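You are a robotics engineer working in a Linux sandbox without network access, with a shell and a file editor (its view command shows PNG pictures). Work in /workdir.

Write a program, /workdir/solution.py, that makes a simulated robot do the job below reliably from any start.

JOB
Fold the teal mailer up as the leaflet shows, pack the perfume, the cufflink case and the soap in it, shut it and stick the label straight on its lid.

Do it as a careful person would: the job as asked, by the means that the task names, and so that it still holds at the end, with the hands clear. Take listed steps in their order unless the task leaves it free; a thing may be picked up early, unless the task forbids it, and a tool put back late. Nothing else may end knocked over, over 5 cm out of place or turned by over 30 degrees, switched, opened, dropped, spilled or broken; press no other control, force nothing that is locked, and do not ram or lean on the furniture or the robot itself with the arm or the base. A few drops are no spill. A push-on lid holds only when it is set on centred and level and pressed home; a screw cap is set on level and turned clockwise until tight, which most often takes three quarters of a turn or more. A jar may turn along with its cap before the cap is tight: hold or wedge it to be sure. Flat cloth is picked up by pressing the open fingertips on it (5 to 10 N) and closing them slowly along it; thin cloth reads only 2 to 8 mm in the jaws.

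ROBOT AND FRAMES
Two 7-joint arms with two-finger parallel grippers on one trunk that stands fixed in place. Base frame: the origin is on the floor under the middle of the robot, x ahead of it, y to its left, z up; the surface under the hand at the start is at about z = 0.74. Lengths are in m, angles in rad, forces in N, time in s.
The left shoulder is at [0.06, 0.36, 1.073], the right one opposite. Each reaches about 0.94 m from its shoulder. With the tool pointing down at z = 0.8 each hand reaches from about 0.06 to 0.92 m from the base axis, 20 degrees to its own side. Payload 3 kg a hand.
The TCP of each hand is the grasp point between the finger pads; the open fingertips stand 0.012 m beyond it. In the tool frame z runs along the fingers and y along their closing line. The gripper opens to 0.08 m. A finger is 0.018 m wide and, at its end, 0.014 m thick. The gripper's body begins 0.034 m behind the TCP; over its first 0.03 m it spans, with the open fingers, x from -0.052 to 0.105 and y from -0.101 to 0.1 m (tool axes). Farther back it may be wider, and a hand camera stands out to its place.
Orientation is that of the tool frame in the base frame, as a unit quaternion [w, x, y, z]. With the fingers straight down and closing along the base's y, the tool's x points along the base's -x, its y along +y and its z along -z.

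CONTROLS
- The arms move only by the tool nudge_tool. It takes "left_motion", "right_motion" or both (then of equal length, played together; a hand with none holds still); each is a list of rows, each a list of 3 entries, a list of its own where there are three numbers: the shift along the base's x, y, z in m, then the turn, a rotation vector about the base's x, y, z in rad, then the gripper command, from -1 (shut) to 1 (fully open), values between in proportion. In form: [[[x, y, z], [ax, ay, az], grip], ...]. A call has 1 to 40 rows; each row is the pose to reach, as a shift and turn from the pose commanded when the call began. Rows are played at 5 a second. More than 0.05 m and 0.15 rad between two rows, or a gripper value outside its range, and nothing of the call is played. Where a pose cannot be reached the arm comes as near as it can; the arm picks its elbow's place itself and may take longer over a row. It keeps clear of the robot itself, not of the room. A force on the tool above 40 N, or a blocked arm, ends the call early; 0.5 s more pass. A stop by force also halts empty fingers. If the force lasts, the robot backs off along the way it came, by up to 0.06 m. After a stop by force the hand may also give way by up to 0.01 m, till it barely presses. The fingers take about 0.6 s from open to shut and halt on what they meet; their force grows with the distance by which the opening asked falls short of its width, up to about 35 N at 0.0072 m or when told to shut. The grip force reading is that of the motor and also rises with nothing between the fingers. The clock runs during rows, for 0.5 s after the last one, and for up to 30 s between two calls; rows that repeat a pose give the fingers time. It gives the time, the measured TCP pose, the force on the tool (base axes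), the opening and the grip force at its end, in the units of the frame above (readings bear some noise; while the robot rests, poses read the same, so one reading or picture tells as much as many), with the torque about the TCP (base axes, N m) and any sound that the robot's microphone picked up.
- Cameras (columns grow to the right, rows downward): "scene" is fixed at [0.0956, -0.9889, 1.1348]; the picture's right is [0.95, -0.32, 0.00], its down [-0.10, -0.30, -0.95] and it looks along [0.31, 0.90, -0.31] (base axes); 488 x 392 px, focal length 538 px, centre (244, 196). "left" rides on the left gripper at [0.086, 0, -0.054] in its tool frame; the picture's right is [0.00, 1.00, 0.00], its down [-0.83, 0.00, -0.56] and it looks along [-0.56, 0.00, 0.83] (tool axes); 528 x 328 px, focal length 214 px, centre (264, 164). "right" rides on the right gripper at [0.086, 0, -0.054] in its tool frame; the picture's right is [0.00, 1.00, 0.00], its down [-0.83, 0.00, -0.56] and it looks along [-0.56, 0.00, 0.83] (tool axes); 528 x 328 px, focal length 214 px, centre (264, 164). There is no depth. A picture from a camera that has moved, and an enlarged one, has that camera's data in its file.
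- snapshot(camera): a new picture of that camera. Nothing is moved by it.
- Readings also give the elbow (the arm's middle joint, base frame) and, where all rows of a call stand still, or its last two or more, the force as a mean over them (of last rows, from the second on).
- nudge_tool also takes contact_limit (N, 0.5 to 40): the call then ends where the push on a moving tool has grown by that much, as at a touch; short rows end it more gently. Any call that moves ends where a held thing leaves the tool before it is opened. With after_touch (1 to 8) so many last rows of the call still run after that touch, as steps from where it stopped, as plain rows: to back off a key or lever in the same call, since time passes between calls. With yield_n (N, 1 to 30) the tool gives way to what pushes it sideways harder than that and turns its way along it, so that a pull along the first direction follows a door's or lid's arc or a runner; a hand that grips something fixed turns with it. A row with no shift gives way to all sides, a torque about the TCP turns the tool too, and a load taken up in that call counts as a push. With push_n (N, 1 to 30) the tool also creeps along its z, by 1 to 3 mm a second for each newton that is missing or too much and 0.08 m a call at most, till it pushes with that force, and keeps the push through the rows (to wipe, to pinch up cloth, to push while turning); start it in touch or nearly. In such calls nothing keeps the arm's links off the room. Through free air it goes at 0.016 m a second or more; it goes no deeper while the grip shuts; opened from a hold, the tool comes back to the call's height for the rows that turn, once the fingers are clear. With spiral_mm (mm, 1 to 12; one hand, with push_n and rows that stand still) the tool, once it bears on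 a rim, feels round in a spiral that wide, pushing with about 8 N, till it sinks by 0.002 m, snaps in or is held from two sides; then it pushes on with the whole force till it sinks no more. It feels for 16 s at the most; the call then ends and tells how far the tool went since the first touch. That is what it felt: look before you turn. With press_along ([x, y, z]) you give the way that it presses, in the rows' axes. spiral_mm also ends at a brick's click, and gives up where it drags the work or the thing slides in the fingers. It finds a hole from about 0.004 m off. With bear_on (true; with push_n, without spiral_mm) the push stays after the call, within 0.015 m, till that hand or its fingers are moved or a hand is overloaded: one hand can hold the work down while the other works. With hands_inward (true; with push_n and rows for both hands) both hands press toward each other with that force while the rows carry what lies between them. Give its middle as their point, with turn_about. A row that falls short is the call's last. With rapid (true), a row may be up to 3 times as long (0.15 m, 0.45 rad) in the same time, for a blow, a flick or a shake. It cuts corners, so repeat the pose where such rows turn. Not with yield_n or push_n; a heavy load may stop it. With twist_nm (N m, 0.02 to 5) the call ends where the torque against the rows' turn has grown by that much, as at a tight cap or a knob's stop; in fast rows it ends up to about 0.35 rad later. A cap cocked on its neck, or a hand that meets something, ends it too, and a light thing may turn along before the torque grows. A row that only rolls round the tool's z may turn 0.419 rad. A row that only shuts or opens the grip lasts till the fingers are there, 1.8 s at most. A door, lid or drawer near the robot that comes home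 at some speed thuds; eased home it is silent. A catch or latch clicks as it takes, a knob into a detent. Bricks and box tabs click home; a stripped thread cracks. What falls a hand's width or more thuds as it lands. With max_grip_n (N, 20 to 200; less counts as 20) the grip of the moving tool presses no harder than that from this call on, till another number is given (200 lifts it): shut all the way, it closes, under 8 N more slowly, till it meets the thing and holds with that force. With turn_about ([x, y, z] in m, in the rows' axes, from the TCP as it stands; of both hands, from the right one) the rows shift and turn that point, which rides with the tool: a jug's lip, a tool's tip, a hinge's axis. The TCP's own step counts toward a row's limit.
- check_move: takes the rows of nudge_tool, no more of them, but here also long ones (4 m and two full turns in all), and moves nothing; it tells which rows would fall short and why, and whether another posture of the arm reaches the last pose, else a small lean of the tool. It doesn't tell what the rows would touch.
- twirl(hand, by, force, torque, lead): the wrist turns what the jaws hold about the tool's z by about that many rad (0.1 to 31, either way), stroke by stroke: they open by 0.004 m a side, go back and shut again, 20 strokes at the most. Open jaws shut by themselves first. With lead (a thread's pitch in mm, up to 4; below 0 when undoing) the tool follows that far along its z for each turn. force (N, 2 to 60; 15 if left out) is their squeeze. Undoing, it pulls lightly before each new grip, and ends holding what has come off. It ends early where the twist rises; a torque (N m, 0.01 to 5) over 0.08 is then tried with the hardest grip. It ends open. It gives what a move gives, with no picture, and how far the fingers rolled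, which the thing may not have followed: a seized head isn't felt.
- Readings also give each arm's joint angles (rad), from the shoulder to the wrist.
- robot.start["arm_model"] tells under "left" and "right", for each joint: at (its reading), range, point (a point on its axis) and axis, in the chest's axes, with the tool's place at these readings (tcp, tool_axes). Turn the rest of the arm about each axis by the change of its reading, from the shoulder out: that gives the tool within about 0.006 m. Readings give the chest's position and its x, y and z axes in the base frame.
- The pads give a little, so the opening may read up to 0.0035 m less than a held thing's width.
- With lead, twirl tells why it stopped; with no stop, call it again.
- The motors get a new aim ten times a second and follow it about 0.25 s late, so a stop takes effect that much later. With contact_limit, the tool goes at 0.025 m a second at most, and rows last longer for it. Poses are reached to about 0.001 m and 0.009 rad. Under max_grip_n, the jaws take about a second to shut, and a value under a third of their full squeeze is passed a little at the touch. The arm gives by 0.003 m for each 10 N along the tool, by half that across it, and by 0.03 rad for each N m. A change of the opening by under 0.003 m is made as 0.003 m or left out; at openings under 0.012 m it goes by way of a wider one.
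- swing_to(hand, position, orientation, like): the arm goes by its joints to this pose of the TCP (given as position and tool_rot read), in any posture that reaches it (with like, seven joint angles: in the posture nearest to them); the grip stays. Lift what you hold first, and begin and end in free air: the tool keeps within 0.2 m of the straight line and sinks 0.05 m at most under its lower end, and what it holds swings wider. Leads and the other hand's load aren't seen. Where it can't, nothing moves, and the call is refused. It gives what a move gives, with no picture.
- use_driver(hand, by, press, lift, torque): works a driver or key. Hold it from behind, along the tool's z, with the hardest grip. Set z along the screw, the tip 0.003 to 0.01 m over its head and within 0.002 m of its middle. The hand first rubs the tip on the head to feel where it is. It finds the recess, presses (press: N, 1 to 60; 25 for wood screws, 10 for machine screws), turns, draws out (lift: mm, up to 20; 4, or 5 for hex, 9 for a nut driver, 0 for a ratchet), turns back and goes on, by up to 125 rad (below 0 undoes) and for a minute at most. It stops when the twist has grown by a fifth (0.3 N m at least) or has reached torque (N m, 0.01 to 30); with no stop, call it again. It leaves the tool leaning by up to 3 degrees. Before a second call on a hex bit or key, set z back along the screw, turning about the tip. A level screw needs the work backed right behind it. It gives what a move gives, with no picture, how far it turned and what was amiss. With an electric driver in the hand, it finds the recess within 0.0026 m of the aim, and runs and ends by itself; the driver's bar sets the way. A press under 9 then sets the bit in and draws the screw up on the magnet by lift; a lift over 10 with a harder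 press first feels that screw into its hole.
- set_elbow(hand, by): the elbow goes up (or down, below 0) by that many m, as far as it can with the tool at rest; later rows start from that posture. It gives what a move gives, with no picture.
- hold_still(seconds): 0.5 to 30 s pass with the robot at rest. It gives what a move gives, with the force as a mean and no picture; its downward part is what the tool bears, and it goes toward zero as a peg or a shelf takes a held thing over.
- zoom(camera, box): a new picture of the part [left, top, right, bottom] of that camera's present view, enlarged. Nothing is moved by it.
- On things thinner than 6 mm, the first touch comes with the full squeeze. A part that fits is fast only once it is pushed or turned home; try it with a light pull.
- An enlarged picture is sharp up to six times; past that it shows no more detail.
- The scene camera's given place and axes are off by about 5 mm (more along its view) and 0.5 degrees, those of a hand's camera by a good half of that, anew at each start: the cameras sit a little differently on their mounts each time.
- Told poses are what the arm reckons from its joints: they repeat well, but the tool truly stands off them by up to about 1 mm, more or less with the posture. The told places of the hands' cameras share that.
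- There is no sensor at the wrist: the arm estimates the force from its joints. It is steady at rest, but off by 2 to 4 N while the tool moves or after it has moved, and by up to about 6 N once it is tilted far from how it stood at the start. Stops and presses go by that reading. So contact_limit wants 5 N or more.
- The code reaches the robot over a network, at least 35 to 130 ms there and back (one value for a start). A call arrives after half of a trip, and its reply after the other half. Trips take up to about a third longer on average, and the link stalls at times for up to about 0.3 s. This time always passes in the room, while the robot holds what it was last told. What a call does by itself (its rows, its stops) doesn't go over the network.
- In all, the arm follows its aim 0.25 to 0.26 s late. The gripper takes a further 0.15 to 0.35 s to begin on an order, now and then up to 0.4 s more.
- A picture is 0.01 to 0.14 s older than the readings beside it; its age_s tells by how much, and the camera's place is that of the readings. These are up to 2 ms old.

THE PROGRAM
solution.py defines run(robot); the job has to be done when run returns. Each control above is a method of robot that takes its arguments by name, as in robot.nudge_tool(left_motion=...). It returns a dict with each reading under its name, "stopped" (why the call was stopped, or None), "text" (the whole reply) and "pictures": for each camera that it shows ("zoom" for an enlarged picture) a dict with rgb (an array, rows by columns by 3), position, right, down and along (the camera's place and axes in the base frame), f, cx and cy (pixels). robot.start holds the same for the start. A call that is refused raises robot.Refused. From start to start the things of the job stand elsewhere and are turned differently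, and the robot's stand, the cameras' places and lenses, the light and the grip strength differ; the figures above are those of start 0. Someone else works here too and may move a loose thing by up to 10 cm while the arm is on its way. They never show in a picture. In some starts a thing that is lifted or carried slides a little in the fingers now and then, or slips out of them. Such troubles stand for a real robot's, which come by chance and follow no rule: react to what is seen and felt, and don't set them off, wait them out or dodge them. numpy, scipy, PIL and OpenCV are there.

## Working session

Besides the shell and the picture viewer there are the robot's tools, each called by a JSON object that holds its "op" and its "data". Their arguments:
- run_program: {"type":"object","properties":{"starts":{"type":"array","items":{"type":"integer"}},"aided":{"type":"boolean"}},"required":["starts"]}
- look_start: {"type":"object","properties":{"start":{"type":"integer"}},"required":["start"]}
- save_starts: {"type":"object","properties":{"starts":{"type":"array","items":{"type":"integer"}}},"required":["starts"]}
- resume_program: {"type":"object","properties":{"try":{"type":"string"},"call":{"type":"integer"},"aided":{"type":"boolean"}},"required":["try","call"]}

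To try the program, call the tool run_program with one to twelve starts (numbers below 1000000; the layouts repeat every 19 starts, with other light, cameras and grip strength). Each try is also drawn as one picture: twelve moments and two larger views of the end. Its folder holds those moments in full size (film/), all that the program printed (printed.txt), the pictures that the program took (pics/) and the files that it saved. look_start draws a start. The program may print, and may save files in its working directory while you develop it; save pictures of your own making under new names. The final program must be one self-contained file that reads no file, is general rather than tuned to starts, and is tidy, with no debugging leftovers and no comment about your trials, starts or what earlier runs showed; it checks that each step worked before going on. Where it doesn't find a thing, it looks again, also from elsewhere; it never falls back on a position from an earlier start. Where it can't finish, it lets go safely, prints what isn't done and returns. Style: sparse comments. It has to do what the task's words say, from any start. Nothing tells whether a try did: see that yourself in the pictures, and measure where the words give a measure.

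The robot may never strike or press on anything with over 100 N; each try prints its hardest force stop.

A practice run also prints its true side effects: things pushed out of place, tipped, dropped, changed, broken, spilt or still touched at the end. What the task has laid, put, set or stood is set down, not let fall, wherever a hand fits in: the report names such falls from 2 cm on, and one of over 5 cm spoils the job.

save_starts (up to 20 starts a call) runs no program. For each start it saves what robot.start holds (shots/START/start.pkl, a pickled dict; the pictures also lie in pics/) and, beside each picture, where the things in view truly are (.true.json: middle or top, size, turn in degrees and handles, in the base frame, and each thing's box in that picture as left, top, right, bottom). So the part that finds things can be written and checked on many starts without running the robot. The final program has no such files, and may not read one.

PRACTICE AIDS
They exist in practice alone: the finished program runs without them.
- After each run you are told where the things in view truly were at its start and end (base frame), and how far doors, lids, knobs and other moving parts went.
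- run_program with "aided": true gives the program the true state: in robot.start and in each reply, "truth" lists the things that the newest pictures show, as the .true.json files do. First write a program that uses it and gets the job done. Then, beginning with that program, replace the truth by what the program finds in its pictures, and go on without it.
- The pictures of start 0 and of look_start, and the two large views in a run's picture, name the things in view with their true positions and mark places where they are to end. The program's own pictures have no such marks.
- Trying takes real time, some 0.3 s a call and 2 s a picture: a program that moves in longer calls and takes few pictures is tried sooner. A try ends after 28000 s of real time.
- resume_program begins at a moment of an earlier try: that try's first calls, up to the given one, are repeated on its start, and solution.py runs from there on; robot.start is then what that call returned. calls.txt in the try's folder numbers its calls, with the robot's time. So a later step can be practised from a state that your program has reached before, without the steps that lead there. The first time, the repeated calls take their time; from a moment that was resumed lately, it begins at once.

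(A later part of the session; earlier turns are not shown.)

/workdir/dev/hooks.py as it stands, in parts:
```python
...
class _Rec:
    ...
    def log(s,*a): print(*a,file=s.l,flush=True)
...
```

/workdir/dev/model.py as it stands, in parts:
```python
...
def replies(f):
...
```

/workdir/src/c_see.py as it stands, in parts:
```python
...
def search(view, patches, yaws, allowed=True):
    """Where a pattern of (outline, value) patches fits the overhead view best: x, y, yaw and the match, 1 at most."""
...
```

```bash
cd /workdir; ./lg 074_start2 14 99 190 | head -50; ./lg 074_start18 14 99 190 | head -60
```

```text
#### unit 14 the perfume could not be call 282
  >find perfume 576,330,-180 match=0.81 share=0.17 -1.3,-0.5,0.2
  >find perfume 576,330,-0 match=0.72 share=0.19 -1.3,-0.3,-0.4
289 591s stow+6   perfume=515,70,826,0,0 
290 594s set_down+2   perfume=515,69,763,0,0 
291 596s set_down+3   perfume=515,69,754,0,0 
  >look 511,34,-90 share=0.81 ov=0.76 err=-1.8,1.6,-0.2
#### unit 15 the cufflink case could  call 301
  >find cufflink case 696,269,-89 match=0.76 share=0.18 -1.5,0.3,-0.3
  >find cufflink case 696,269,-89 match=0.56 share=0.18 -1.3,0.0,-0.2
308 625s stow+6   mailer=506,-140,741,-82,0 perfume=508,-98,754,3,0 case=534,10,826,-90,0 LLW=17 
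309 629s set_down+2   case=535,10,776,-90,1 BW=90 LID=0 !! stopped in row 14 (left hand): the force on the tool changed by as much as was asked; the commanded pose now l
  !! Stopped stopped in row 14 (left hand): the force on the tool changed by as muc
310 630s set_down+3   case=536,10,750,-90,0 
  >look 504,-139,-83 share=0.80 ov=0.77 err=-1.3,1.3,-0.2
333 666s pinch_wall+5   mailer=504,-140,742,-83,0 
334 669s pinch_wall+6   mailer=510,29,741,-90,0 perfume=518,70,754,-5,0 case=544,146,750,-90,0 
  >look 509,30,-90 share=0.80 ov=0.75 err=-1.3,0.6,0.1
  >look 508,30,-90 share=0.79 ov=0.75 err=-1.7,1.2,0.0
  >find cufflink case 696,269,-89 match=0.20 share=0.79 -28.3,-57.0,0.8
  >find cufflink case 470,96,-91 match=0.47 share=0.50 -74.3,-50.0,-1.2
  >find cufflink case 536,152,-2 match=0.49 share=0.34 -8.3,5.8,87.9
  >find cufflink case 536,152,-2 match=0.49 share=0.14 -8.3,5.8,87.9
  >find cufflink case 477,106,-177 match=0.50 share=0.43 -67.4,-40.2,-86.8
  >find cufflink case 536,152,-180 match=0.46 share=0.64 -7.9,5.7,-89.7
  >find cufflink case 536,152,-180 match=0.47 share=0.14 -7.9,5.7,-89.7
  >find cufflink case 475,101,-0 match=0.47 share=0.50 -69.5,-44.7,89.5
  >find cufflink case 534,151,-179 match=0.50 share=0.70 -9.8,5.4,-89.4
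  !! Trouble the cufflink case cannot be found
#### unit 14 the perfume could not be call 244
  >find perfume 437,358,-0 match=0.80 share=0.22 -1.1,0.2,-0.2
  >find perfume 438,357,-1 match=0.76 share=0.08 -0.3,-0.6,-0.5
251 508s stow+6   perfume=479,153,825,0,0 
252 511s set_down+2   perfume=480,154,762,0,0 
253 513s set_down+3   perfume=480,153,754,0,0 
  >look 475,117,-90 share=0.80 ov=0.74 err=-1.8,1.0,-0.2
#### unit 15 the cufflink case could  call 264
  >find cufflink case 674,318,-90 match=0.82 share=0.23 -1.9,-0.4,-0.3
  >find cufflink case 674,317,-90 match=0.55 share=0.20 -1.8,-0.7,-0.4
271 546s stow+6   mailer=410,-93,741,-68,0 perfume=408,-53,754,19,0 case=499,93,827,-90,0 RWT=78 LLW=21 BW=91 LID=1 LWT=78 
272 549s set_down+2   case=499,94,765,-90,0 
273 551s set_down+3   case=499,94,750,-90,0 
275 556s look+8   mailer=426,-90,743,-59,2 perfume=418,-51,755,28,2 LID=-2 
280 561s look+11   mailer=428,-90,742,-58,1 
281 563s look+10   perfume=419,-51,754,29,0 
  >look 428,-90,-57 share=0.78 ov=0.77 err=-0.5,0.3,-0.0
296 588s pinch_wall+6 rF=1,-1,8  mailer=465,21,742,-90,0 perfume=477,59,754,-4,0 case=540,130,750,-68,0 
  >look 464,21,-90 share=0.79 ov=0.76 err=-1.0,-0.2,0.2
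  >look 463,21,-90 share=0.80 ov=0.75 err=-1.8,0.9,-0.0
  >find cufflink case 674,317,-90 match=0.23 share=0.80 -45.8,7.3,-22.4
  >find cufflink case 538,129,-72 match=0.49 share=0.45 -2.3,-0.7,-3.9
317 619s sight+6   mailer=460,-9,741,-90,0 perfume=477,23,754,1,0 TF=5 LID=1 !! stopped in row 7 (left hand): at 43 N 
  !! Stopped stopped in row 7 (left hand): a
  >look 458,-9,-90 share=0.79 ov=0.73 err=-2.2,0.3,-0.3
  >find cufflink case 539,130,-68 match=0.62 share=0.25 -0.9,0.4,-0.4
329 637s pick+5   !! stopped in row 3 (left hand): at 96 N 
  !! Stopped stopped in row 3 (left hand): a
  >look 458,-9,-90 share=0.79 ov=0.73 err=-1.4,1.2,-0.5
  >find cufflink case 532,128,-72 match=0.61 share=0.41 -7.6,-2.4,-3.6
342 658s pick+5   mailer=457,-14,741,-89,0 perfume=473,18,754,2,0 LID=3 !! stopped in row 3 (left hand): at 80 N 
  !! Stopped stopped in row 3 (left hand): a
  >look 455,-14,-89 share=0.80 ov=0.72 err=-2.3,0.8,-0.4
  >find cufflink case 540,130,-68 match=0.58 share=0.30 -0.2,0.2,-0.4
355 679s pick+5 lF=-1,4,10  mailer=457,-16,745,-90,3 perfume=475,17,757,1,3 LLW=24 LID=14 
  >find cufflink case 539,129,-68 match=0.53 share=0.18 -1.3,-0.7,0.3
357 680s pick+10   mailer=452,-12,742,-96,1 perfume=473,19,754,-5,1 LLW=22 LIW=92 LWT=88 !! stopped in row 3 (left hand): the force on the tool changed by as much as was asked; the commanded
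  !! Stopped stopped in row 3 (left hand): the force on the tool changed by as much
358 684s withdraw+8   LID=10 
  >look 450,-13,-96 share=0.76 ov=0.67 err=-1.8,0.5,-0.2 LWT:79/88 LIW:101/92
  >find cufflink case 539,130,-68 match=0.62 share=0.36 -0.7,0.2,0.5
371 705s pick+5   mailer=454,-15,742,-98,0 perfume=474,17,754,-7,0 LLW=25 LID=16 
  >find cufflink case 539,129,-68 match=0.53 share=0.23 -0.5,-0.7,0.1
373 707s pick+10   mailer=456,-18,743,-105,1 perfume=479,12,755,-14,1 LLW=30 LID=24 !! stopped in row 5 (left hand): the force on the tool changed by as much as was asked; the commanded pose
  !! Stopped stopped in row 5 (left hand): the force on the tool changed by as much
374 710s withdraw+8   mailer=449,-19,741,-100,0 perfume=471,13,754,-10,0 LLW=22 LID=10 
  >look 447,-18,-100 share=0.79 ov=0.66 err=-1.7,1.0,-0.5 LWT:79/88 LIW:101/92
384 726s pinch_wall+3   mailer=460,-9,741,-95,0 perfume=478,24,754,-5,0 LID=8 
386 728s pinch_wall+5   !! stopped in row 3 (right hand): at 40 N 
  !! Stopped stopped in row 3 (right hand): 
  >look 459,-9,-95 share=0.82 ov=0.69 err=-1.6,-0.1,-0.3 LWT:79/88 LIW:101/92
  !! Trouble the cufflink case could not be packed
```

```bash
cd /workdir; ./lg 074_start5 1 99 150 | grep -v shot | head -12; ./lg 074_start4 5 99 170 | tail -42 | head -30;  ./lg 074_start9 11 99 170 | head -20
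```

```text
#### unit 1 survey call 0
  >find label 438,-492,-55 match=0.78 share=0.33 0.3,-1.7,-0.4
  >find perfume  match=0.34 share=0.33 
  >find cufflink case 547,139,-161 match=0.85 share=0.80 0.3,-0.1,-0.3
  >find soap 579,264,-13 match=0.78 share=0.65 1.3,-0.4,0.6
  >find label 438,-492,-56 match=0.78 share=0.30 -0.0,-2.0,-0.5
  >find perfume  match=0.36 share=0.30 
  >find cufflink case 548,138,-160 match=0.81 share=0.92 0.7,-0.5,0.8
  >find soap 580,263,-14 match=0.81 share=0.42 2.4,-1.0,0.3
  >find label 438,-492,-55 match=0.79 share=0.30 0.4,-1.5,-0.4
  >find perfume  match=0.37 share=0.30 
  >find cufflink case 548,139,-161 match=0.84 share=0.30 0.8,0.0,0.2
#### unit 5 lift_back call 36
39 62s shove+10   mailer=457,16,742,-58,0 
  >look 457,17,-58 share=0.92 ov=0.96 err=0.8,1.0,0.1
46 74s shove+10   mailer=451,36,741,-83,0 
  >look 451,37,-83 share=0.93 ov=0.95 err=0.2,1.0,0.3
53 85s shove+10 rF=4,4,6  mailer=431,15,741,-90,0 
  >look 431,16,-90 share=0.95 ov=0.95 err=0.8,0.6,-0.5
63 103s lift_back+12 rF=-2,-2,20  LLW=12 
64 107s lift_back+13 rF=-4,-5,22  mailer=436,10,741,-94,0 LLW=9 
  >look 436,12,-94 share=0.88 ov=0.95 err=1.3,0.7,0.0 LLW:0/9
74 131s shove+10 rF=-2,2,7  mailer=431,5,741,-90,0 
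  >look 431,5,-90 share=0.87 ov=0.95 err=0.7,0.3,0.0 LLW:0/9
83 150s lift_back+12 rF=-5,-4,26  LLW=24 
84 154s lift_back+13 lF=3,6,-3 rF=0,-1,24  mailer=435,3,741,-92,0 LLW=54 LID=5 
85 157s lift_back+14 lF=2,10,-0 rF=-2,-1,24  LLW=81 BW=59 
86 160s lift_back+15 rF=-2,-1,24  LLW=37 BW=17 
  >look 434,3,-92 share=0.94 ov=0.96 err=0.1,0.5,0.4 LID:-1/6
92 174s lift_back+9   LID=-1 
94 179s feel_edge+2 rF=-6,-2,26  LLW=30 BW=8 
95 181s feel_edge+4 rF=-6,-2,26  LLW=44 BW=5 
96 186s lift_back+12 rF=-6,-3,26  LLW=50 BW=13 
98 194s lift_back+14   mailer=413,-15,743,-91,1 LLW=60 LID=2 BW=51 !! stopped in row 13 (right hand): at 50 N 
  !! Stopped stopped in row 13 (right hand): the force on the tool passed its limit
99 197s withdraw+8   mailer=412,-16,741,-93,0 LLW=50 BW=30 
  >look 412,-15,-93 share=0.94 ov=0.97 err=0.3,0.9,-0.2
106 212s feel_edge+2   mailer=407,-17,742,-92,0 LID=-1 BW=21 !! stopped in row 3 (right hand): at 44 N 
  !! Stopped stopped in row 3 (right hand): 
  >look 408,-16,-92 share=0.95 ov=0.97 err=1.1,0.5,0.3
  !! Trouble the mailer's back would not fold
#### unit 11 fold_ears call 158
161 331s pinch_wall+5   FW=90 
162 333s pinch_wall+6 lF=-4,-0,8  mailer=500,46,742,-90,0 LID=1 
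  >look 499,45,-90 share=0.87 ov=0.89 err=-1.0,-0.6,0.1
170 349s fold_ears+10 lF=-0,7,6  mailer=512,60,742,-80,0 RBE=56 !! the right forearm leant on something, up to 15 N
171 350s fold_ears+11   mailer=508,59,742,-83,0 !! the right forearm leant on something, up to 18 N | stopped in row 2 (right hand): the arm was blocked; the commanded po
  !! Stopped stopped in row 2 (right hand): the arm was blocked; the commanded pose
172 354s withdraw+8   mailer=510,61,741,-84,0 !! the right forearm leant on something, up to 7 N
173 357s withdraw+8   !! right hand out of reach, approached as far as the arm can: row 14 (row 14: joint 5, 6 at its end (1 is at the 
174 359s withdraw+8   !! right hand out of reach, approached as far as the arm can: row 4 (row 4: joint 5, 6 at its end (1 is at the sh
  !! Cramped out of reach
175 359s look+8   !! right hand out of reach, approached as far as the arm can: row 1 (row 1: joint 5, 6 at its end (1 is at the sh
  !! Cramped out of reach
  >look 509,61,-84 share=0.79 ov=0.88 err=-0.9,0.2,-0.1 RFE:70/-11
#### unit 12 curl_side call 186
189 383s pinch_wall+6   mailer=500,44,742,-90,0 
  >look 499,44,-90 share=0.82 ov=0.90 err=-0.9,0.0,0.2 RFE:70/-11
197 395s feel_edge+4 lF=-2,5,5  mailer=501,46,742,-90,0 
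198 398s curl_side+10   RWT=5 RIW=36 
199 408s curl_side+11 lF=-3,10,1  mailer=501,48,753,-89,7 RBE=61 ROW=18 RWT=78 RIW=1 RFE=-18 
```

```bash
cd /workdir; ./lg 074_start3 6 99 170 | grep -v shove | head -56
```

```text
#### unit 6 fold_front call 85
  >look 457,-6,-91 share=0.95 ov=0.95 err=0.1,-2.2,-0.6
93 168s fold_front+6   BW=40 LID=0 
97 175s feel_edge+4 rF=-1,-4,19  mailer=459,-4,741,-91,0 
98 177s fold_front+11 lF=-12,5,-0 rF=3,-3,16  mailer=463,-4,742,-92,0 FW=27 
99 179s fold_front+12 rF=2,-3,17  FW=7 
100 181s fold_front+14 lF=-8,3,2 rF=3,-3,16  FW=53 
101 182s fold_front+16 rF=2,-3,18  FW=23 
102 191s fold_front+17 lF=-5,-3,12 rF=2,0,14  mailer=467,-2,741,-94,0 RFE=-21 FW=144 LFE=-21 
103 192s fold_front+17 lF=-5,-3,12 rF=2,0,14  
104 195s fold_front+19 rF=2,-0,15  RFE=-8 FW=84 LFE=-8 
  >look 466,-5,-94 share=0.92 ov=0.89 err=0.0,-1.9,0.3
#### unit 7 fold_back call 116
119 231s fold_back+8 lF=6,7,7 rF=-4,-3,21  mailer=465,-3,741,-93,0 RBE=-17 BW=144 LBE=-17 
120 233s fold_back+8 lF=6,6,7 rF=-4,-3,21  
121 237s fold_back+9 rF=-4,-3,21  RBE=-5 LBE=-5 
  >look 466,-5,-93 share=0.90 ov=0.88 err=0.5,-1.8,-0.4 BW:81/144
#### unit 8 fold_ears call 131
132 257s pinch_wall+3   BW=82 
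134 261s pinch_wall+5   mailer=466,-5,742,-93,0 FW=90 BW=79 
135 263s pinch_wall+6 rF=2,3,8  mailer=461,-5,742,-90,0 
  >look 462,-6,-90 share=0.93 ov=0.86 err=2.0,-1.9,-0.2
143 279s fold_ears+10 rF=1,-1,8  BW=74 LBE=135 
144 283s fold_ears+11 rF=1,-2,10  LBE=73 
147 294s fold_ears+10 rF=1,-0,8  LFE=142 
148 297s fold_ears+11 rF=2,1,9  LFE=77 
  >look 462,-6,-90 share=0.92 ov=0.86 err=0.9,-1.7,0.1
#### unit 9 curl_side call 154
158 319s curl_side+10 rF=-0,-3,8  LIW=39 LWT=2 
159 329s curl_side+11 rF=-0,-2,10  LIW=26 LBE=77 LOW=60 LFE=88 
160 331s curl_side+11 rF=1,-1,8  LIW=28 LBE=73 LOW=44 
161 334s look+8 rF=1,-0,8  BW=72 
  >look 462,-6,-90 share=0.90 ov=0.82 err=0.6,-1.5,0.0
#### unit 10 left call 165
168 345s lock_side+14 rF=0,0,10  LIW=37 LWT=4 LOW=52 
169 348s lock_side+15 rF=0,-0,8  LIW=46 LBE=89 LOW=89 LFE=90 
170 350s lock_side+16 rF=0,-1,8  LIW=63 LWT=12 LBE=91 
171 352s free_wall+3   mailer=461,-7,741,-90,0 FW=86 LIW=65 
173 359s lock_side+23   mailer=457,-6,741,-93,0 LID=2 LLW=8 
174 363s lock_side+24   mailer=461,-6,741,-91,0 LIW=123 BW=88 LWT=52 LLW=15 TF=2 !! stopped in row 12 (left hand): the held thing left the tool; the commanded pose is now
176 365s press_side+3 lF=-2,2,11  LIW=121 LWT=58 
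177 366s press_side+6 lF=-3,3,12  LIW=118 LWT=61 
178 367s press_side+6 lF=-2,4,16  LIW=116 LWT=64 
179 368s press_side+6 lF=-2,5,20  LIW=114 LWT=66 
180 369s press_side+6 lF=-4,6,24  LIW=109 LWT=71 
181 370s press_side+6 lF=-4,6,29  LIW=103 LWT=78 
182 371s press_side+7   LBE=90 LLW=13 
183 374s press_side+8   LIW=109 LWT=70 LLW=16 
  >look 461,-8,-92 share=0.83 ov=0.85 err=1.2,-2.5,0.1 LFE:81/90 LBE:84/90 LWT:64/70 LIW:12/109
195 395s press_again+1   FW=84 LIW=71 BW=82 LWT=39 LBE=81 LOW=51 LFE=82 LID=0 
196 398s press_again+2   mailer=455,-65,741,-93,0 LIW=73 BW=79 LBE=73 LOW=5 LFE=64 
197 400s press_side+3   mailer=457,-71,742,-92,0 LIW=70 LWT=37 LOW=1 
198 402s press_side+6   LIW=72 
199 403s press_side+6   LIW=76 LWT=36 
200 404s press_side+6 lF=-1,-1,8  LIW=84 LWT=29 
201 405s press_side+6 lF=-3,1,12  LIW=90 LWT=22 
```

```bash
cd /workdir
cat > /tmp/t.py <<'E'
import re,glob,sys
for d in sorted(glob.glob('runs/'+sys.argv[1])):
    R=dict((int(a),b) for a,b in re.findall(r'== (\d+) \w+\n(.*?)(?=\n== |\Z)',open(d+'/replies.txt').read(),re.S));wt=iw=0;out=''
    for l in open(d+'/log.txt'):
        m=re.search(r'[LR]WT=(-?\d+)',l);wt=m[1] if m else wt
        m=re.search(r'[LR]IW=(-?\d+)',l);iw=m[1] if m else iw
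        if re.search(r'press_side\+[36]',l):
            n=int(l.split()[0]);t=R[n];h='left' if float(re.search(r'left_position: \[.*, (.*)\]',t)[1])<.779 else 'right'
            g=lambda k:re.search(h+k+r': (.*)',t)[1]
            if '+3' in l: out+=f'\n{d[9:]} {h[0]} '
            out+=f"[{eval(g('_wrist_force'))[2]:.0f}N {wt}/{iw} z{eval(g('_position'))[2]*1000-752.4:.1f} w{float(g('_width'))*1000:.1f} g{float(g('_grasp_force')):.0f}{'*'*l.count('click')}]"
    print(out,end='')
E
python3 /tmp/t.py '074*'; echo; for r in runs/074* runs/067*; do echo "$r: $(grep -E 'lift_back\+1[2345]' $r/log.txt | head -4 | grep -oE '(LLW|BW)=[-0-9]+|^[0-9]+' | tr '\n' ' ')"; done
```

```text
start13 l [13N 52/123 z21.1 w11.6 g10][15N 57/121 z20.6 w10.5 g7][14N 66/114 z19.8 w10.3 g4][15N 80/101 z18.6 w10.8 g6**]
start13 r [15N 50/124 z21.8 w12.4 g11][14N 54/122 z21.4 w11.1 g8][15N 61/118 z20.9 w10.0 g4][18N 75/105 z19.3 w10.8 g6][23N 80/100 z18.7 w10.8 g7**]
start16 l [2N 48/124 z23.5 w13.9 g3]
start16 l [12N 54/124 z20.9 w11.0 g9][13N 58/120 z20.7 w10.1 g7][13N 64/116 z20.3 w10.1 g6][17N 73/107 z19.4 w10.3 g7][20N 80/101 z18.6 w10.8 g8**]
start16 r [14N 71/109 z21.0 w9.4 g17][11N 77/103 z18.9 w9.8 g4][10N 80/100 z18.6 w10.1 g4**]
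start18 l [13N 55/122 z20.8 w10.3 g10][13N 59/120 z20.2 w9.5 g7][16N 65/115 z19.8 w9.8 g9][20N 70/110 z19.2 w10.3 g10][23N 73/107 z18.8 w10.4 g10][26N 80/101 z18.4 w10.6 g11**]
start18 r [10N 54/123 z20.5 w10.6 g12][11N 60/120 z20.1 w9.5 g6][12N 63/116 z19.8 w9.8 g7][18N 70/110 z19.2 w10.2 g9][21N 74/106 z18.8 w10.4 g10][23N 79/101 z18.2 w10.6 g10]
start2 l [13N 69/111 z19.6 w9.1 g18][12N 80/101 z18.5 w9.8 g5**]
start2 r [-4N 53/126 z22.2 w9.4 g27]
start2 r [12N 53/123 z21.0 w10.8 g10][10N 58/121 z20.7 w9.8 g7][13N 64/116 z20.2 w10.1 g4][14N 75/105 z19.0 w10.3 g9][18N 78/102 z18.7 w10.6 g8][22N 78/102 z18.5 w10.6 g9**]
start3 l [11N 58/121 z20.6 w9.5 g9][12N 61/118 z20.7 w9.1 g8][16N 64/116 z20.5 w9.9 g9][20N 66/114 z20.2 w9.9 g10][24N 71/109 z19.7 w10.3 g11][29N 78/103 z19.0 w10.6 g13]
start3 l [2N 37/70 z16.3 w8.0 g40][4N 37/72 z15.6 w8.0 g40][4N 36/76 z15.2 w8.0 g41][8N 29/84 z14.2 w8.0 g41][12N 22/90 z13.4 w7.6 g40][14N 16/97 z12.7 w7.6 g40]
start3 r [1N 49/110 z200.2 w80.2 g0][1N 50/110 z200.2 w80.2 g0][0N 50/110 z200.2 w80.2 g0][1N 52/105 z199.9 w80.2 g0]
start3 l [7N 42/81 z18.8 w7.6 g0][9N 42/81 z17.9 w7.6 g0][8N 42/78 z17.4 w7.6 g0][13N 42/78 z17.0 w7.6 g0][16N 42/78 z16.6 w7.2 g0][20N 42/78 z16.3 w7.2 g0]
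start9 l [13N 55/122 z20.6 w10.6 g9][13N 58/120 z20.7 w9.9 g7][15N 65/114 z19.9 w10.2 g5][18N 78/102 z18.5 w10.6 g6][21N 78/102 z18.3 w10.6 g6**]
runs/074_start13: 72 LLW=20 73 LLW=35 74 BW=101 75 BW=43 LLW=21 
runs/074_start16: 108 LLW=21 109 LLW=36 110 BW=102 LLW=31 111 BW=43 LLW=22 
runs/074_start18: 54 LLW=20 55 LLW=36 56 LLW=32 BW=102 57 LLW=22 BW=44 
runs/074_start2: 91 LLW=20 92 LLW=37 93 LLW=39 BW=100 94 LLW=22 BW=42 
runs/074_start3: 76 LLW=21 77 BW=9 LLW=43 78 BW=101 LLW=46 79 BW=43 LLW=23 
runs/074_start4: 63 LLW=12 64 LLW=9 65 66 
runs/074_start5: 
runs/074_start9: 47 LLW=21 48 BW=10 LLW=38 49 BW=102 50 BW=43 LLW=22 
runs/067_start0: 82 LLW=20 83 LLW=36 84 BW=102 LLW=25 85 BW=44 LLW=21 
runs/067_start12: 52 LLW=22 53 BW=9 LLW=43 54 BW=100 LLW=49 55 BW=42 LLW=25 
runs/067_start14: 80 LLW=19 81 LLW=36 82 LLW=30 BW=102 83 LLW=21 BW=43 
runs/067_start30: 56 LLW=21 57 LLW=37 58 BW=104 LLW=32 59 BW=44 LLW=22 
runs/067_start6: 57 LLW=21 58 LLW=36 59 LLW=29 BW=102 60 LLW=22 BW=43 
runs/067_start7: 86 LLW=22 87 LLW=42 88 BW=98 LLW=47 89 BW=41 LLW=24 
```

```bash
cd /workdir; ls; wc -l src/*; cat src/g_job.py
```

```text
build
dev
ed
fk
last
lg
mk
pics
py
runs
shots
solution.py
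src
start0
zs
  122 src/a_head.py
  179 src/b_shapes.py
  220 src/c_see.py
  213 src/d_arms.py
  322 src/e_steps.py
  139 src/f_plan.py
  418 src/g_job.py
 1613 total


class Good(Block):
    """One of the things to pack, with its place in the mailer and how far off its middle it is gripped."""

    def __init__(self, name, tint, size, berth, offset=0):
        super().__init__(name, tint, size)
        self.berth, self.offset, self.cams = berth, offset, range(0, 360, 90 if size[0] < 60 else 180)

    def width(self, cam):
        return self.size[1 - round(cam / 90) % 2]

    def grip(self, state, cam, tips=None):
        z = self.size[2] - 12 if tips is None else tips
        return place(state).pose((0, 0, z), down(cam, 0.8 * self.offset, cam), self.width(cam) + 18, (-self.offset, 0, 0))


class Job:
    def __init__(self, robot):
        self.robot, self.arms, self.cameras = robot, Arms(robot), {h: Camera() for h in HANDS}
        self.mailer, self.label = Mailer(), Block("label", "white", (56, 84, 0), 75)
        self.goods = [Good("perfume", "pink", (80, 30, 22), (-36, 3, 90), 6),
                      Good("cufflink case", "black", (50, 40, 20), (23, 22, 0), 12),
                      Good("soap", "yellow", (52, 36, 18), (23, -24, 0))]
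        self.room, self.stages, self.pinching, self.pictures = None, {}, None, []

    # Seeing

    def picture(self, hand):
        hulls = [P for h in HANDS for P in hand_hulls(self.arms.measured(h))[4 * (h == hand):]]
        return Picture(self.robot.snapshot(camera=hand)["pictures"][hand], self.cameras[hand], hulls)

    def views(self, poses):
        self.arms.visit(poses)
        return [self.picture(h) for h in poses]

    def lookout(self, hand, ahead=460, aside=240, cam=-90, lean=10):
        return place((0, 0, -90), SIDE[hand]).pose((aside, ahead, 340), down(cam, lean, 90), 80)

    def find(self, block, pictures, allowed=True):
        view = overhead(pictures, block.tint, block.foot + 0.6 * block.size[2])
        state, match = search(view, ringed([rectangle(*block.size[:2])], 12), range(-180, 0, 6), allowed)
        if match < 0.38:
            return False
        state, share = max((fit(block, state + (0, 0, turn), pictures) for turn in (0, 45, 90, -45)), key=lambda f: f[1])
        if share > 0.4:
            block.state = np.r_[state[:2], wrap(state[2] + 90, 180) - 90]
        return share > 0.4

    def reachable(self, hand):
        """The part of the table on which a hand's things can be: the goods at the left, the label at the right."""
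        if hand == "right":
            return around(self.arms.chain[hand].point[0], 700) & (GRID_Y < -170)
        return around(self.arms.chain[hand].point[0], 780) & (self.room.inside(grid(0)) > 0)

    def survey(self):
        outline = ringed([p[3] for p in self.mailer.panels.values()], 25)
        for ahead, aside in ((460, 240), (380, 290), (520, 200), (440, 260)):
            for camera in self.cameras.values():
                camera.mount = np.zeros(6)
            wide = self.views({h: self.lookout(h, ahead, aside) for h in HANDS})
            across = self.views({h: self.lookout(h, ahead + 20, aside, 0, 0) for h in HANDS})
            self.mailer.state[:3], match = search(overhead(across, "teal", CARD), outline, range(-180, 180, 4))
            if match < 0.4:
                continue
            near = self.views({h: ready(self.stand(), h) for h in HANDS})
            if calibrate(self.mailer, wide + across + near) < 0.65:
                continue
            *lines, match = table_lines(wide + across)
            if match > 0.25 and self.find(self.label, wide[1:], self.reachable("right")):
                self.room = Room(*lines, self.label)
                if all([self.find(good, [wide[0], across[0]], self.reachable("left")) for good in self.goods]):
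                    return
        raise Trouble("the mailer, the goods and the label were not all found")

    def stand(self):
        """Where the mailer's frame would be if the blank were turned about its middle to face the robot."""
        return Frame(self.mailer.frame().world((0, 50, 0)) - (50, 0, 0), -90)

    def look(self, **expected):
        """Measures the mailer with the free hands' cameras; expected gives the panels that have just been folded."""
        m, free = self.mailer, [h for h in HANDS if h != self.pinching]
        before, sweeps = m.state[3:].copy(), [(name, range(angle, -1, -15)) for name, angle in expected.items()]
        for name, angle in expected.items():
            m[name] = angle
        for higher in (0, 0, 90, 0):
            stand = self.stand()
            pictures = self.views({h: ready(stand, h).up(higher) for h in free})
            for hand in free if m["front"] > 20 else ():
                pictures += self.views({hand: peek(stand, hand, m["lid"] > 60).up(higher)})
                self.arms.visit({hand: ready(stand, hand).up(higher)})
            guesses = [m.state] + [np.r_[m.state[:3], before]] * bool(expected)
            state = max((settle(m, guess, pictures, sweeps) for guess in guesses), key=lambda s: overlap(m, s, pictures)[0])
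            state, share = fit(m, state, pictures, m.loose(state), (6, 4, 2.5))
            score, area = overlap(m, state, pictures)
            if share > 0.5 and score > 0.25 * area:
                m.state = state
                m["lid"] = min(m["lid"], 90)
                if not higher and np.linalg.norm(self.stand().o - stand.o) < 45:
                    self.pictures = pictures
                    return
        raise Trouble("the mailer cannot be made out")

    def sight(self, block, hand="left"):
        """Measures a thing from close above; looks round for it if it is not where it was."""
        allowed = self.reachable(hand)
        for ahead, aside in ((460, 240), (380, 330), (520, 120), (420, 40), (460, 240), (380, 330)):
            was, cam = block.state, min((0, 90, 180, 270), key=lambda c: abs(wrap(block.state[2] + c - 175)))
            above = place(was).pose((10 * cosd(cam), 10 * sind(cam), 115 + block.foot), down(cam), 80)
            if not self.find(block, self.views({hand: above}), allowed & around(was, 130)):
                self.find(block, self.views({hand: self.lookout(hand, ahead, aside)}), allowed)
            elif np.linalg.norm((block.state - was)[:2]) < 25:
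                return
        raise Trouble(f"the {block.name} cannot be found")

    # Making room

    def plan(self):
        def body(angles):
            m = Mailer()
            m.state[2] = -90
            for name in m.panels:
                m[name] = angles.get(name, angles.get(name.split()[-1], 0))
            return m.rim(m.state)[0]

        def side(s):
            return [(lambda arms, F: pinch_wall(arms, F, F), s), (fold_ears, s), (curl_side, s),
                    (lambda arms, F: lock_side(arms, F, s < 0), s)]

        def labelling(arms, F):
            show_label(arms, label_place(F))
            lay_label(arms, label_place(F))

        walls, box = {"front": 90, "back": 90}, {"front": 90, "back": 90, "ear": 90, "outer": 90, "top": 90, "inner": 90}
        half = walls | {"left " + name: 90 for name in ("front ear", "back ear", "outer", "top", "inner")}
        finish = [(fold_wing, 1), (fold_wing, -1), (shut_lid, -1), (labelling, 1)]
        near, edge = self.mailer.state, self.room.front
        for name, steps, angles, *limits in (
                ("lift", [(lift_back, -1)], {}, edge + 25, 475, (420, 0)),
                ("front", [(fold_front, -1)], {"back": 40}, max(edge + 130, 380), 640, (470, 0)),
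                ("back", [(fold_back, -1)], {"back": 35, "front": 85}, edge + 50, 535, (470, 0)),
                ("left", side(-1), walls | {"back": 62}, edge + 70, 640, (520, 0)),
                ("right", side(1), half, edge + 70, 640, (520, 20)),
                ("finish", finish, box, edge + 70, 600, (500, 0))):
            self.stages[name] = Stage(self.room, steps, body(angles), *limits)
            near = self.stages[name].choose(near)

    def needed(self):
        """Points that the mailer and the hands will sweep low over the table."""
        slide, state = Slide(self.room, self.mailer, self.stages["lift"].spot, []), self.mailer.state.copy()
        P = [s.cloud + (*s.spot[:2], 0) for s in self.stages.values()]
        P.append(place(self.stages["finish"].spot).world(np.mgrid[-200:200:14, -110:110:14, :1].reshape(3, -1).T))
        for _ in range(8):
            if not self.stages["lift"].suits(state):
                way = slide.stroke(state)[-1] - state[:3]
                for _ in range(5):
                    state[:3] += np.r_[way[:2], wrap(way[2])] / 5
                    P.append(self.mailer.rim(state)[0])
        P = underside(np.vstack(P))
        return P[P[:, 2] < TABLE + 45]

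    def best_grip(self, good, state, cams):
        """The azimuth at which a good lying so is best gripped, and the room that the hand then has."""
        others = [g for g in self.goods if g is not good and not g.foot]
        rooms = [self.room.gap(filled(hand_hulls(good.grip(state, cam))), others).min() for cam in cams]
        return max(zip(cams, rooms), key=lambda c: min(c[1], 12) - 4 * (wrap(state[2] + c[0] - 165) / 100) ** 4)

    def clear_space(self):
        """Sets aside the goods that lie where the mailer or the hands have to go."""
        needed, shoulder = self.needed(), self.arms.chain["left"].point[0, :2]

        def room_at(good, state):
            return box_gap(place(state).local(needed), 0, np.multiply(good.size, (0.5, 0.5, 1))).min()

        def in_way(good):
            cams = np.array((-90, 90)) - good.berth[2]
            return room_at(good, good.state) < 22 or self.best_grip(good, good.state, cams)[1] < 8

        def cost(good, state):
            others, rim = [g for g in self.goods if g is not good], good.rim(state)[0]
            fingers = np.vstack([P for cam in good.cams[:2] for P in hand_hulls(good.grip(state, cam))[4:]])
            return (crowding(room_at(good, state), 45) + 3 * crowding(self.room.inside(rim).min(), 30)
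                    + 3 * crowding(self.room.gap(np.vstack([rim, fingers]), others).min(), 30)
                    + 0.2 * np.linalg.norm((state - good.state)[:2]) + crowding(np.linalg.norm(state[:2] - shoulder), 360) / 4)

        for good in sorted(self.goods, key=lambda g: -g.state[1]):
            if in_way(good):
                states = [np.array((x, y, good.berth[2] - 90)) for x in np.arange(self.room.front + 45, 730, 20)
                          for y in np.arange(self.room.left - 42, 140, -20)]
                self.retry(f"the {good.name} is in the way", lambda: self.park(good, min(states, key=lambda s: cost(good, s))))

    def slide(self, name):
        stage, slide = self.stages[name], None
        for stroke in range(14):
            if stage.suits(self.mailer.state, 90 + 15 * stroke):
                return
            slide = slide or Slide(self.room, self.mailer, stage.spot, self.goods)
            *lines, self.mailer.state[:3] = slide.stroke(self.mailer.state)
            try:
                shove(self.arms, *lines)
            except Stopped:
                self.withdraw()
            self.look()
        raise Trouble("the blank does not slide into place")

    def pinch(self, side, name):
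        """Has the holding hand take the front wall and tow the mailer to a stage's spot."""
        F, stage = self.mailer.frame(side), self.stages[name]
        if not stage.suits(self.mailer.state, 20):
            self.mailer.state[:3] = stage.spot
        pinch_wall(self.arms, F, self.mailer.frame(side))
        self.pinching = roles(F)[1]
        self.mailer["front"] = 90
        self.look()
        grip = wall_grip(self.mailer.frame(side))
        if np.linalg.norm((grip.p - self.arms.aim[self.pinching].p)[:2]) > 12:
            raise Stopped("the front wall is not between the fingers")

    # Trying

    def withdraw(self):
        """Both hands let go and draw back."""
        self.pinching = None
        for hand in HANDS * 2:
            q = self.arms.aim[hand].jaws(min(80, self.arms.measured(hand).w + 24))
            if q.p[2] < TABLE + 190 or q.w < 80:
                back = q.shifted(-65 * q.R[:, 2])
                with suppress(Stopped):
                    self.arms.move({hand: [q, q, back, back.up(max(10, TABLE + 200 - back.p[2])).jaws(80)]}, 15)

    def retry(self, failure, attempt, tries=4):
        for _ in range(tries):
            try:
                if attempt():
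                    return
            except Stopped:
                self.withdraw()
                self.look()
        raise Trouble(failure)

    def fold(self, step, side, stage, expected, least, held=False):
        """Plays a step until the pictures show its panels folded by at least that share of the expected angles."""
        m = self.mailer

        def attempt():
            if held and not self.pinching:
                self.pinch(side, stage)
            elif not held:
                self.bring(stage)
            try:
                step(self.arms, m.frame(side))
                if self.pinching and self.arms.aim[self.pinching].p[2] > TABLE + 80:
                    self.pinching = None
            except Stopped:
                self.withdraw()
            self.look(**expected)
            return all(m[name] >= least * angle for name, angle in expected.items() if not name.endswith(("top", "inner")))

        self.retry(f"the mailer's {' and '.join(expected)} would not fold", attempt)

    def bring(self, name):
        stage = self.stages[name]
        if self.mailer["front"] < 60:
            self.slide(name)
        elif not stage.suits(self.mailer.state, 150, 2) and self.mailer["lid"] < 20:
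            self.pinch(-1, name)
            free_wall(self.arms, self.mailer.frame(-1))
            self.pinching = None
            self.look()

    # The job

    def fold_up(self):
        self.survey()
        self.plan()
        self.clear_space()
        self.look()
        self.fold(lift_back, -1, "lift", {"back": 43}, 0.77)
        self.fold(fold_front, -1, "front", {"front": 85}, 0.88)
        self.fold(fold_back, -1, "back", {"back": 78}, 0.8)
        for hand, side in SIDE.items():
            self.fold(fold_ears, side, hand, {hand + " back ear": 73, hand + " front ear": 73}, 0.7, held=True)
            self.fold(curl_side, side, hand, {hand + " outer": 44, hand + " inner": 28}, 0.6, held=True)
            self.lock(hand, side)

    def lock(self, hand, side):
        self.arms.sounds = ""
        self.fold(lambda arms, F: lock_side(arms, F, side < 0), side, hand,
                  {hand + " outer": 90, hand + " top": 79, hand + " inner": 101, "back": 89}, 0.9, held=True)
        self.mailer.lock(hand)
        if self.arms.sounds.count("click") < 2:
            self.fold(press_again, side, hand, {hand + " outer": 90}, 0.9)

    def pick(self, good, cams):
        """Picks a good off the table, and gives the azimuth of the grip."""
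        self.sight(good)
        cam = self.best_grip(good, good.state, cams)[0]
        grip = good.grip(good.state, cam)
        self.arms.go({"left": grip.up(42), "right": self.arms.uncramped("right", ready(self.stand(), "right").shifted((0, -80, 0)))})
        self.arms.prepare("left", [grip])
        was = good.state
        if not self.find(good, [self.picture("left")], around(was, 20)) or np.abs(wrap(good.state - was, 180)).max() > 6:
            raise Stopped(f"the {good.name} has moved")
        self.arms.move({"left": grip}, 5, contact_limit=8)
        self.arms.move({"left": grip.jaws(0)}, max_grip_n=25)
        self.check_grip(good, cam)
        return cam

    def check_grip(self, good, cam):
        if abs(self.arms.measured("left").w - good.width(cam) + 1) > 5:
            raise Stopped(f"the {good.name} is not between the fingers")

    def set_down(self, q, opening):
        with suppress(Stopped):
            self.arms.move({"left": [q.jaws(0).up(z) for z in (6, 3, 1, 0)]}, 5, contact_limit=8)
        self.arms.move({"left": [q.jaws(opening)] * 2 + [q.jaws(opening).up(z) for z in (8, 25, 50, 85)]}, max_grip_n=200)

    def park(self, good, state):
        cam = self.pick(good, good.cams)
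        state[2] = wrap(state[2] + cam - 150, 180) + 150 - cam
        goal = good.grip(state, cam).up(0.5)
        self.arms.go({"left": [self.arms.aim["left"].up(28), goal.jaws(0).up(28)]}, step=25, carrying=True)
        self.check_grip(good, cam)
        self.set_down(goal, good.width(cam) + 12)
        good.state = state
        self.sight(good)
        return np.linalg.norm((good.state - state)[:2]) < 15

    def stow(self, good):
        self.bring("finish")
        cam = self.pick(good, np.array((-90, 90)) - good.berth[2])
        F, (x, y, yaw) = self.mailer.frame(), good.berth
        goal = good.grip(np.r_[F.world((x, y, 0))[:2], F.yaw + yaw], -90 - yaw, 21 + 0.15 * good.offset).jaws(0)
        beside, over = goal.shifted(F.R @ (-215 - x, -32, 0)), goal.shifted(F.R @ (0, -28, 0))
        self.arms.go({"left": [self.arms.aim["left"].up(28), beside.up(16), beside.up(62), over.up(62), goal.up(62)]},
                     step=25, carrying=True)
        self.check_grip(good, cam)
        self.set_down(goal, good.width(cam) + 5)
        self.arms.move({"left": [over.up(100).jaws(80), beside.up(110).jaws(80)]})

    def packed(self, good):
        """Whether the last look showed enough of a good's colour inside the mailer."""
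        return max(contents(p, self.mailer.frame(), good.tint) for p in self.pictures[-2:]) > 0.35 * good.size[0] * good.size[1]

    def pack(self):
        def attempt():
            if not self.packed(good):
                self.stow(good)
                self.look()
            return self.packed(good)

        for good in self.goods:
            self.retry(f"the {good.name} could not be packed", attempt, 7)
            good.foot = CARD

    def shut(self):
        for hand in HANDS[::-1]:
            self.fold(fold_wing, SIDE[hand], "finish", {hand + " wing": 91}, 0.82)
        self.fold(shut_lid, -1, "finish", {"lid": 90, "tuck": 90}, 0.94)

    def straighten(self, D):
        """Measures the label in the fingers, and turns the hand until its long edge lies level and along the lid's side."""
        held, q = HeldLabel(self.label), self.arms.aim["right"]
        state = np.r_[D.world((0, 0, 0))[:2], D.yaw, 98, -10, -25]
        for _ in range(4):
            state, share = fit(held, state, [self.picture("left")], range(6), (16, 8, 4, 2.5))
            if share < 0.6:
                raise Stopped("the label is not between the fingers")
            turn = Rot.align_vectors([D.R[:, 1]], [held.axes(state)[:, 1]])[0]
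            middle = q.p + turn.apply(place(state).world((0, 0, state[3])) - q.p)
            shift = D.R @ np.clip((-2, 0, 0) - D.local(middle), (-5, -12, 0), (12, 12, 0))
            q = Pose(q.p + shift, turn.as_matrix() @ q.R)
            self.arms.move({"right": q}, 6)
            if np.degrees(turn.magnitude()) < 2.5:
                return
            state = np.r_[(middle + shift)[:2], D.yaw, middle[2] - TABLE, 0, state[5]]

    def apply_label(self):
        self.sight(self.label, "right")
        take_label(self.arms, self.label.frame())
        D = label_place(self.mailer.frame())
        show_label(self.arms, D)
        self.straighten(D)
        lay_label(self.arms, D)

    def stuck(self):
        """The label as the last look showed it on the lid, if it did."""
        label = Block("label", "white", self.label.size, 63)
        return label if self.find(label, self.pictures[:2], around(self.mailer.state, 70)) else None

    def stick(self):
        def attempt():
            if not self.stuck():
                self.apply_label()
            press_label(self.arms, label_place(self.mailer.frame()))
            self.look()
            return self.stuck() and self.mailer["lid"] > 86

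        self.retry("the label is not on the shut lid", attempt)
        skew = wrap(self.stuck().state[2] - self.mailer.state[2], 180)
        if abs(skew) > 5:
            raise Trouble(f"the label sits {abs(skew):.0f} degrees askew")


def label_place(F):
    return Frame(F.world((30, 2, 0)), F.yaw)


def run(robot):
    job = Job(robot)
    parts = {"fold the mailer": job.fold_up, "pack it": job.pack, "shut it": job.shut, "label it": job.stick}
    for i, part in enumerate(parts.values()):
        try:
            part()
        except Trouble as trouble:
            job.withdraw()
            print(f"Not done: {', '.join(list(parts)[i:])} ({trouble}).")
            return
```

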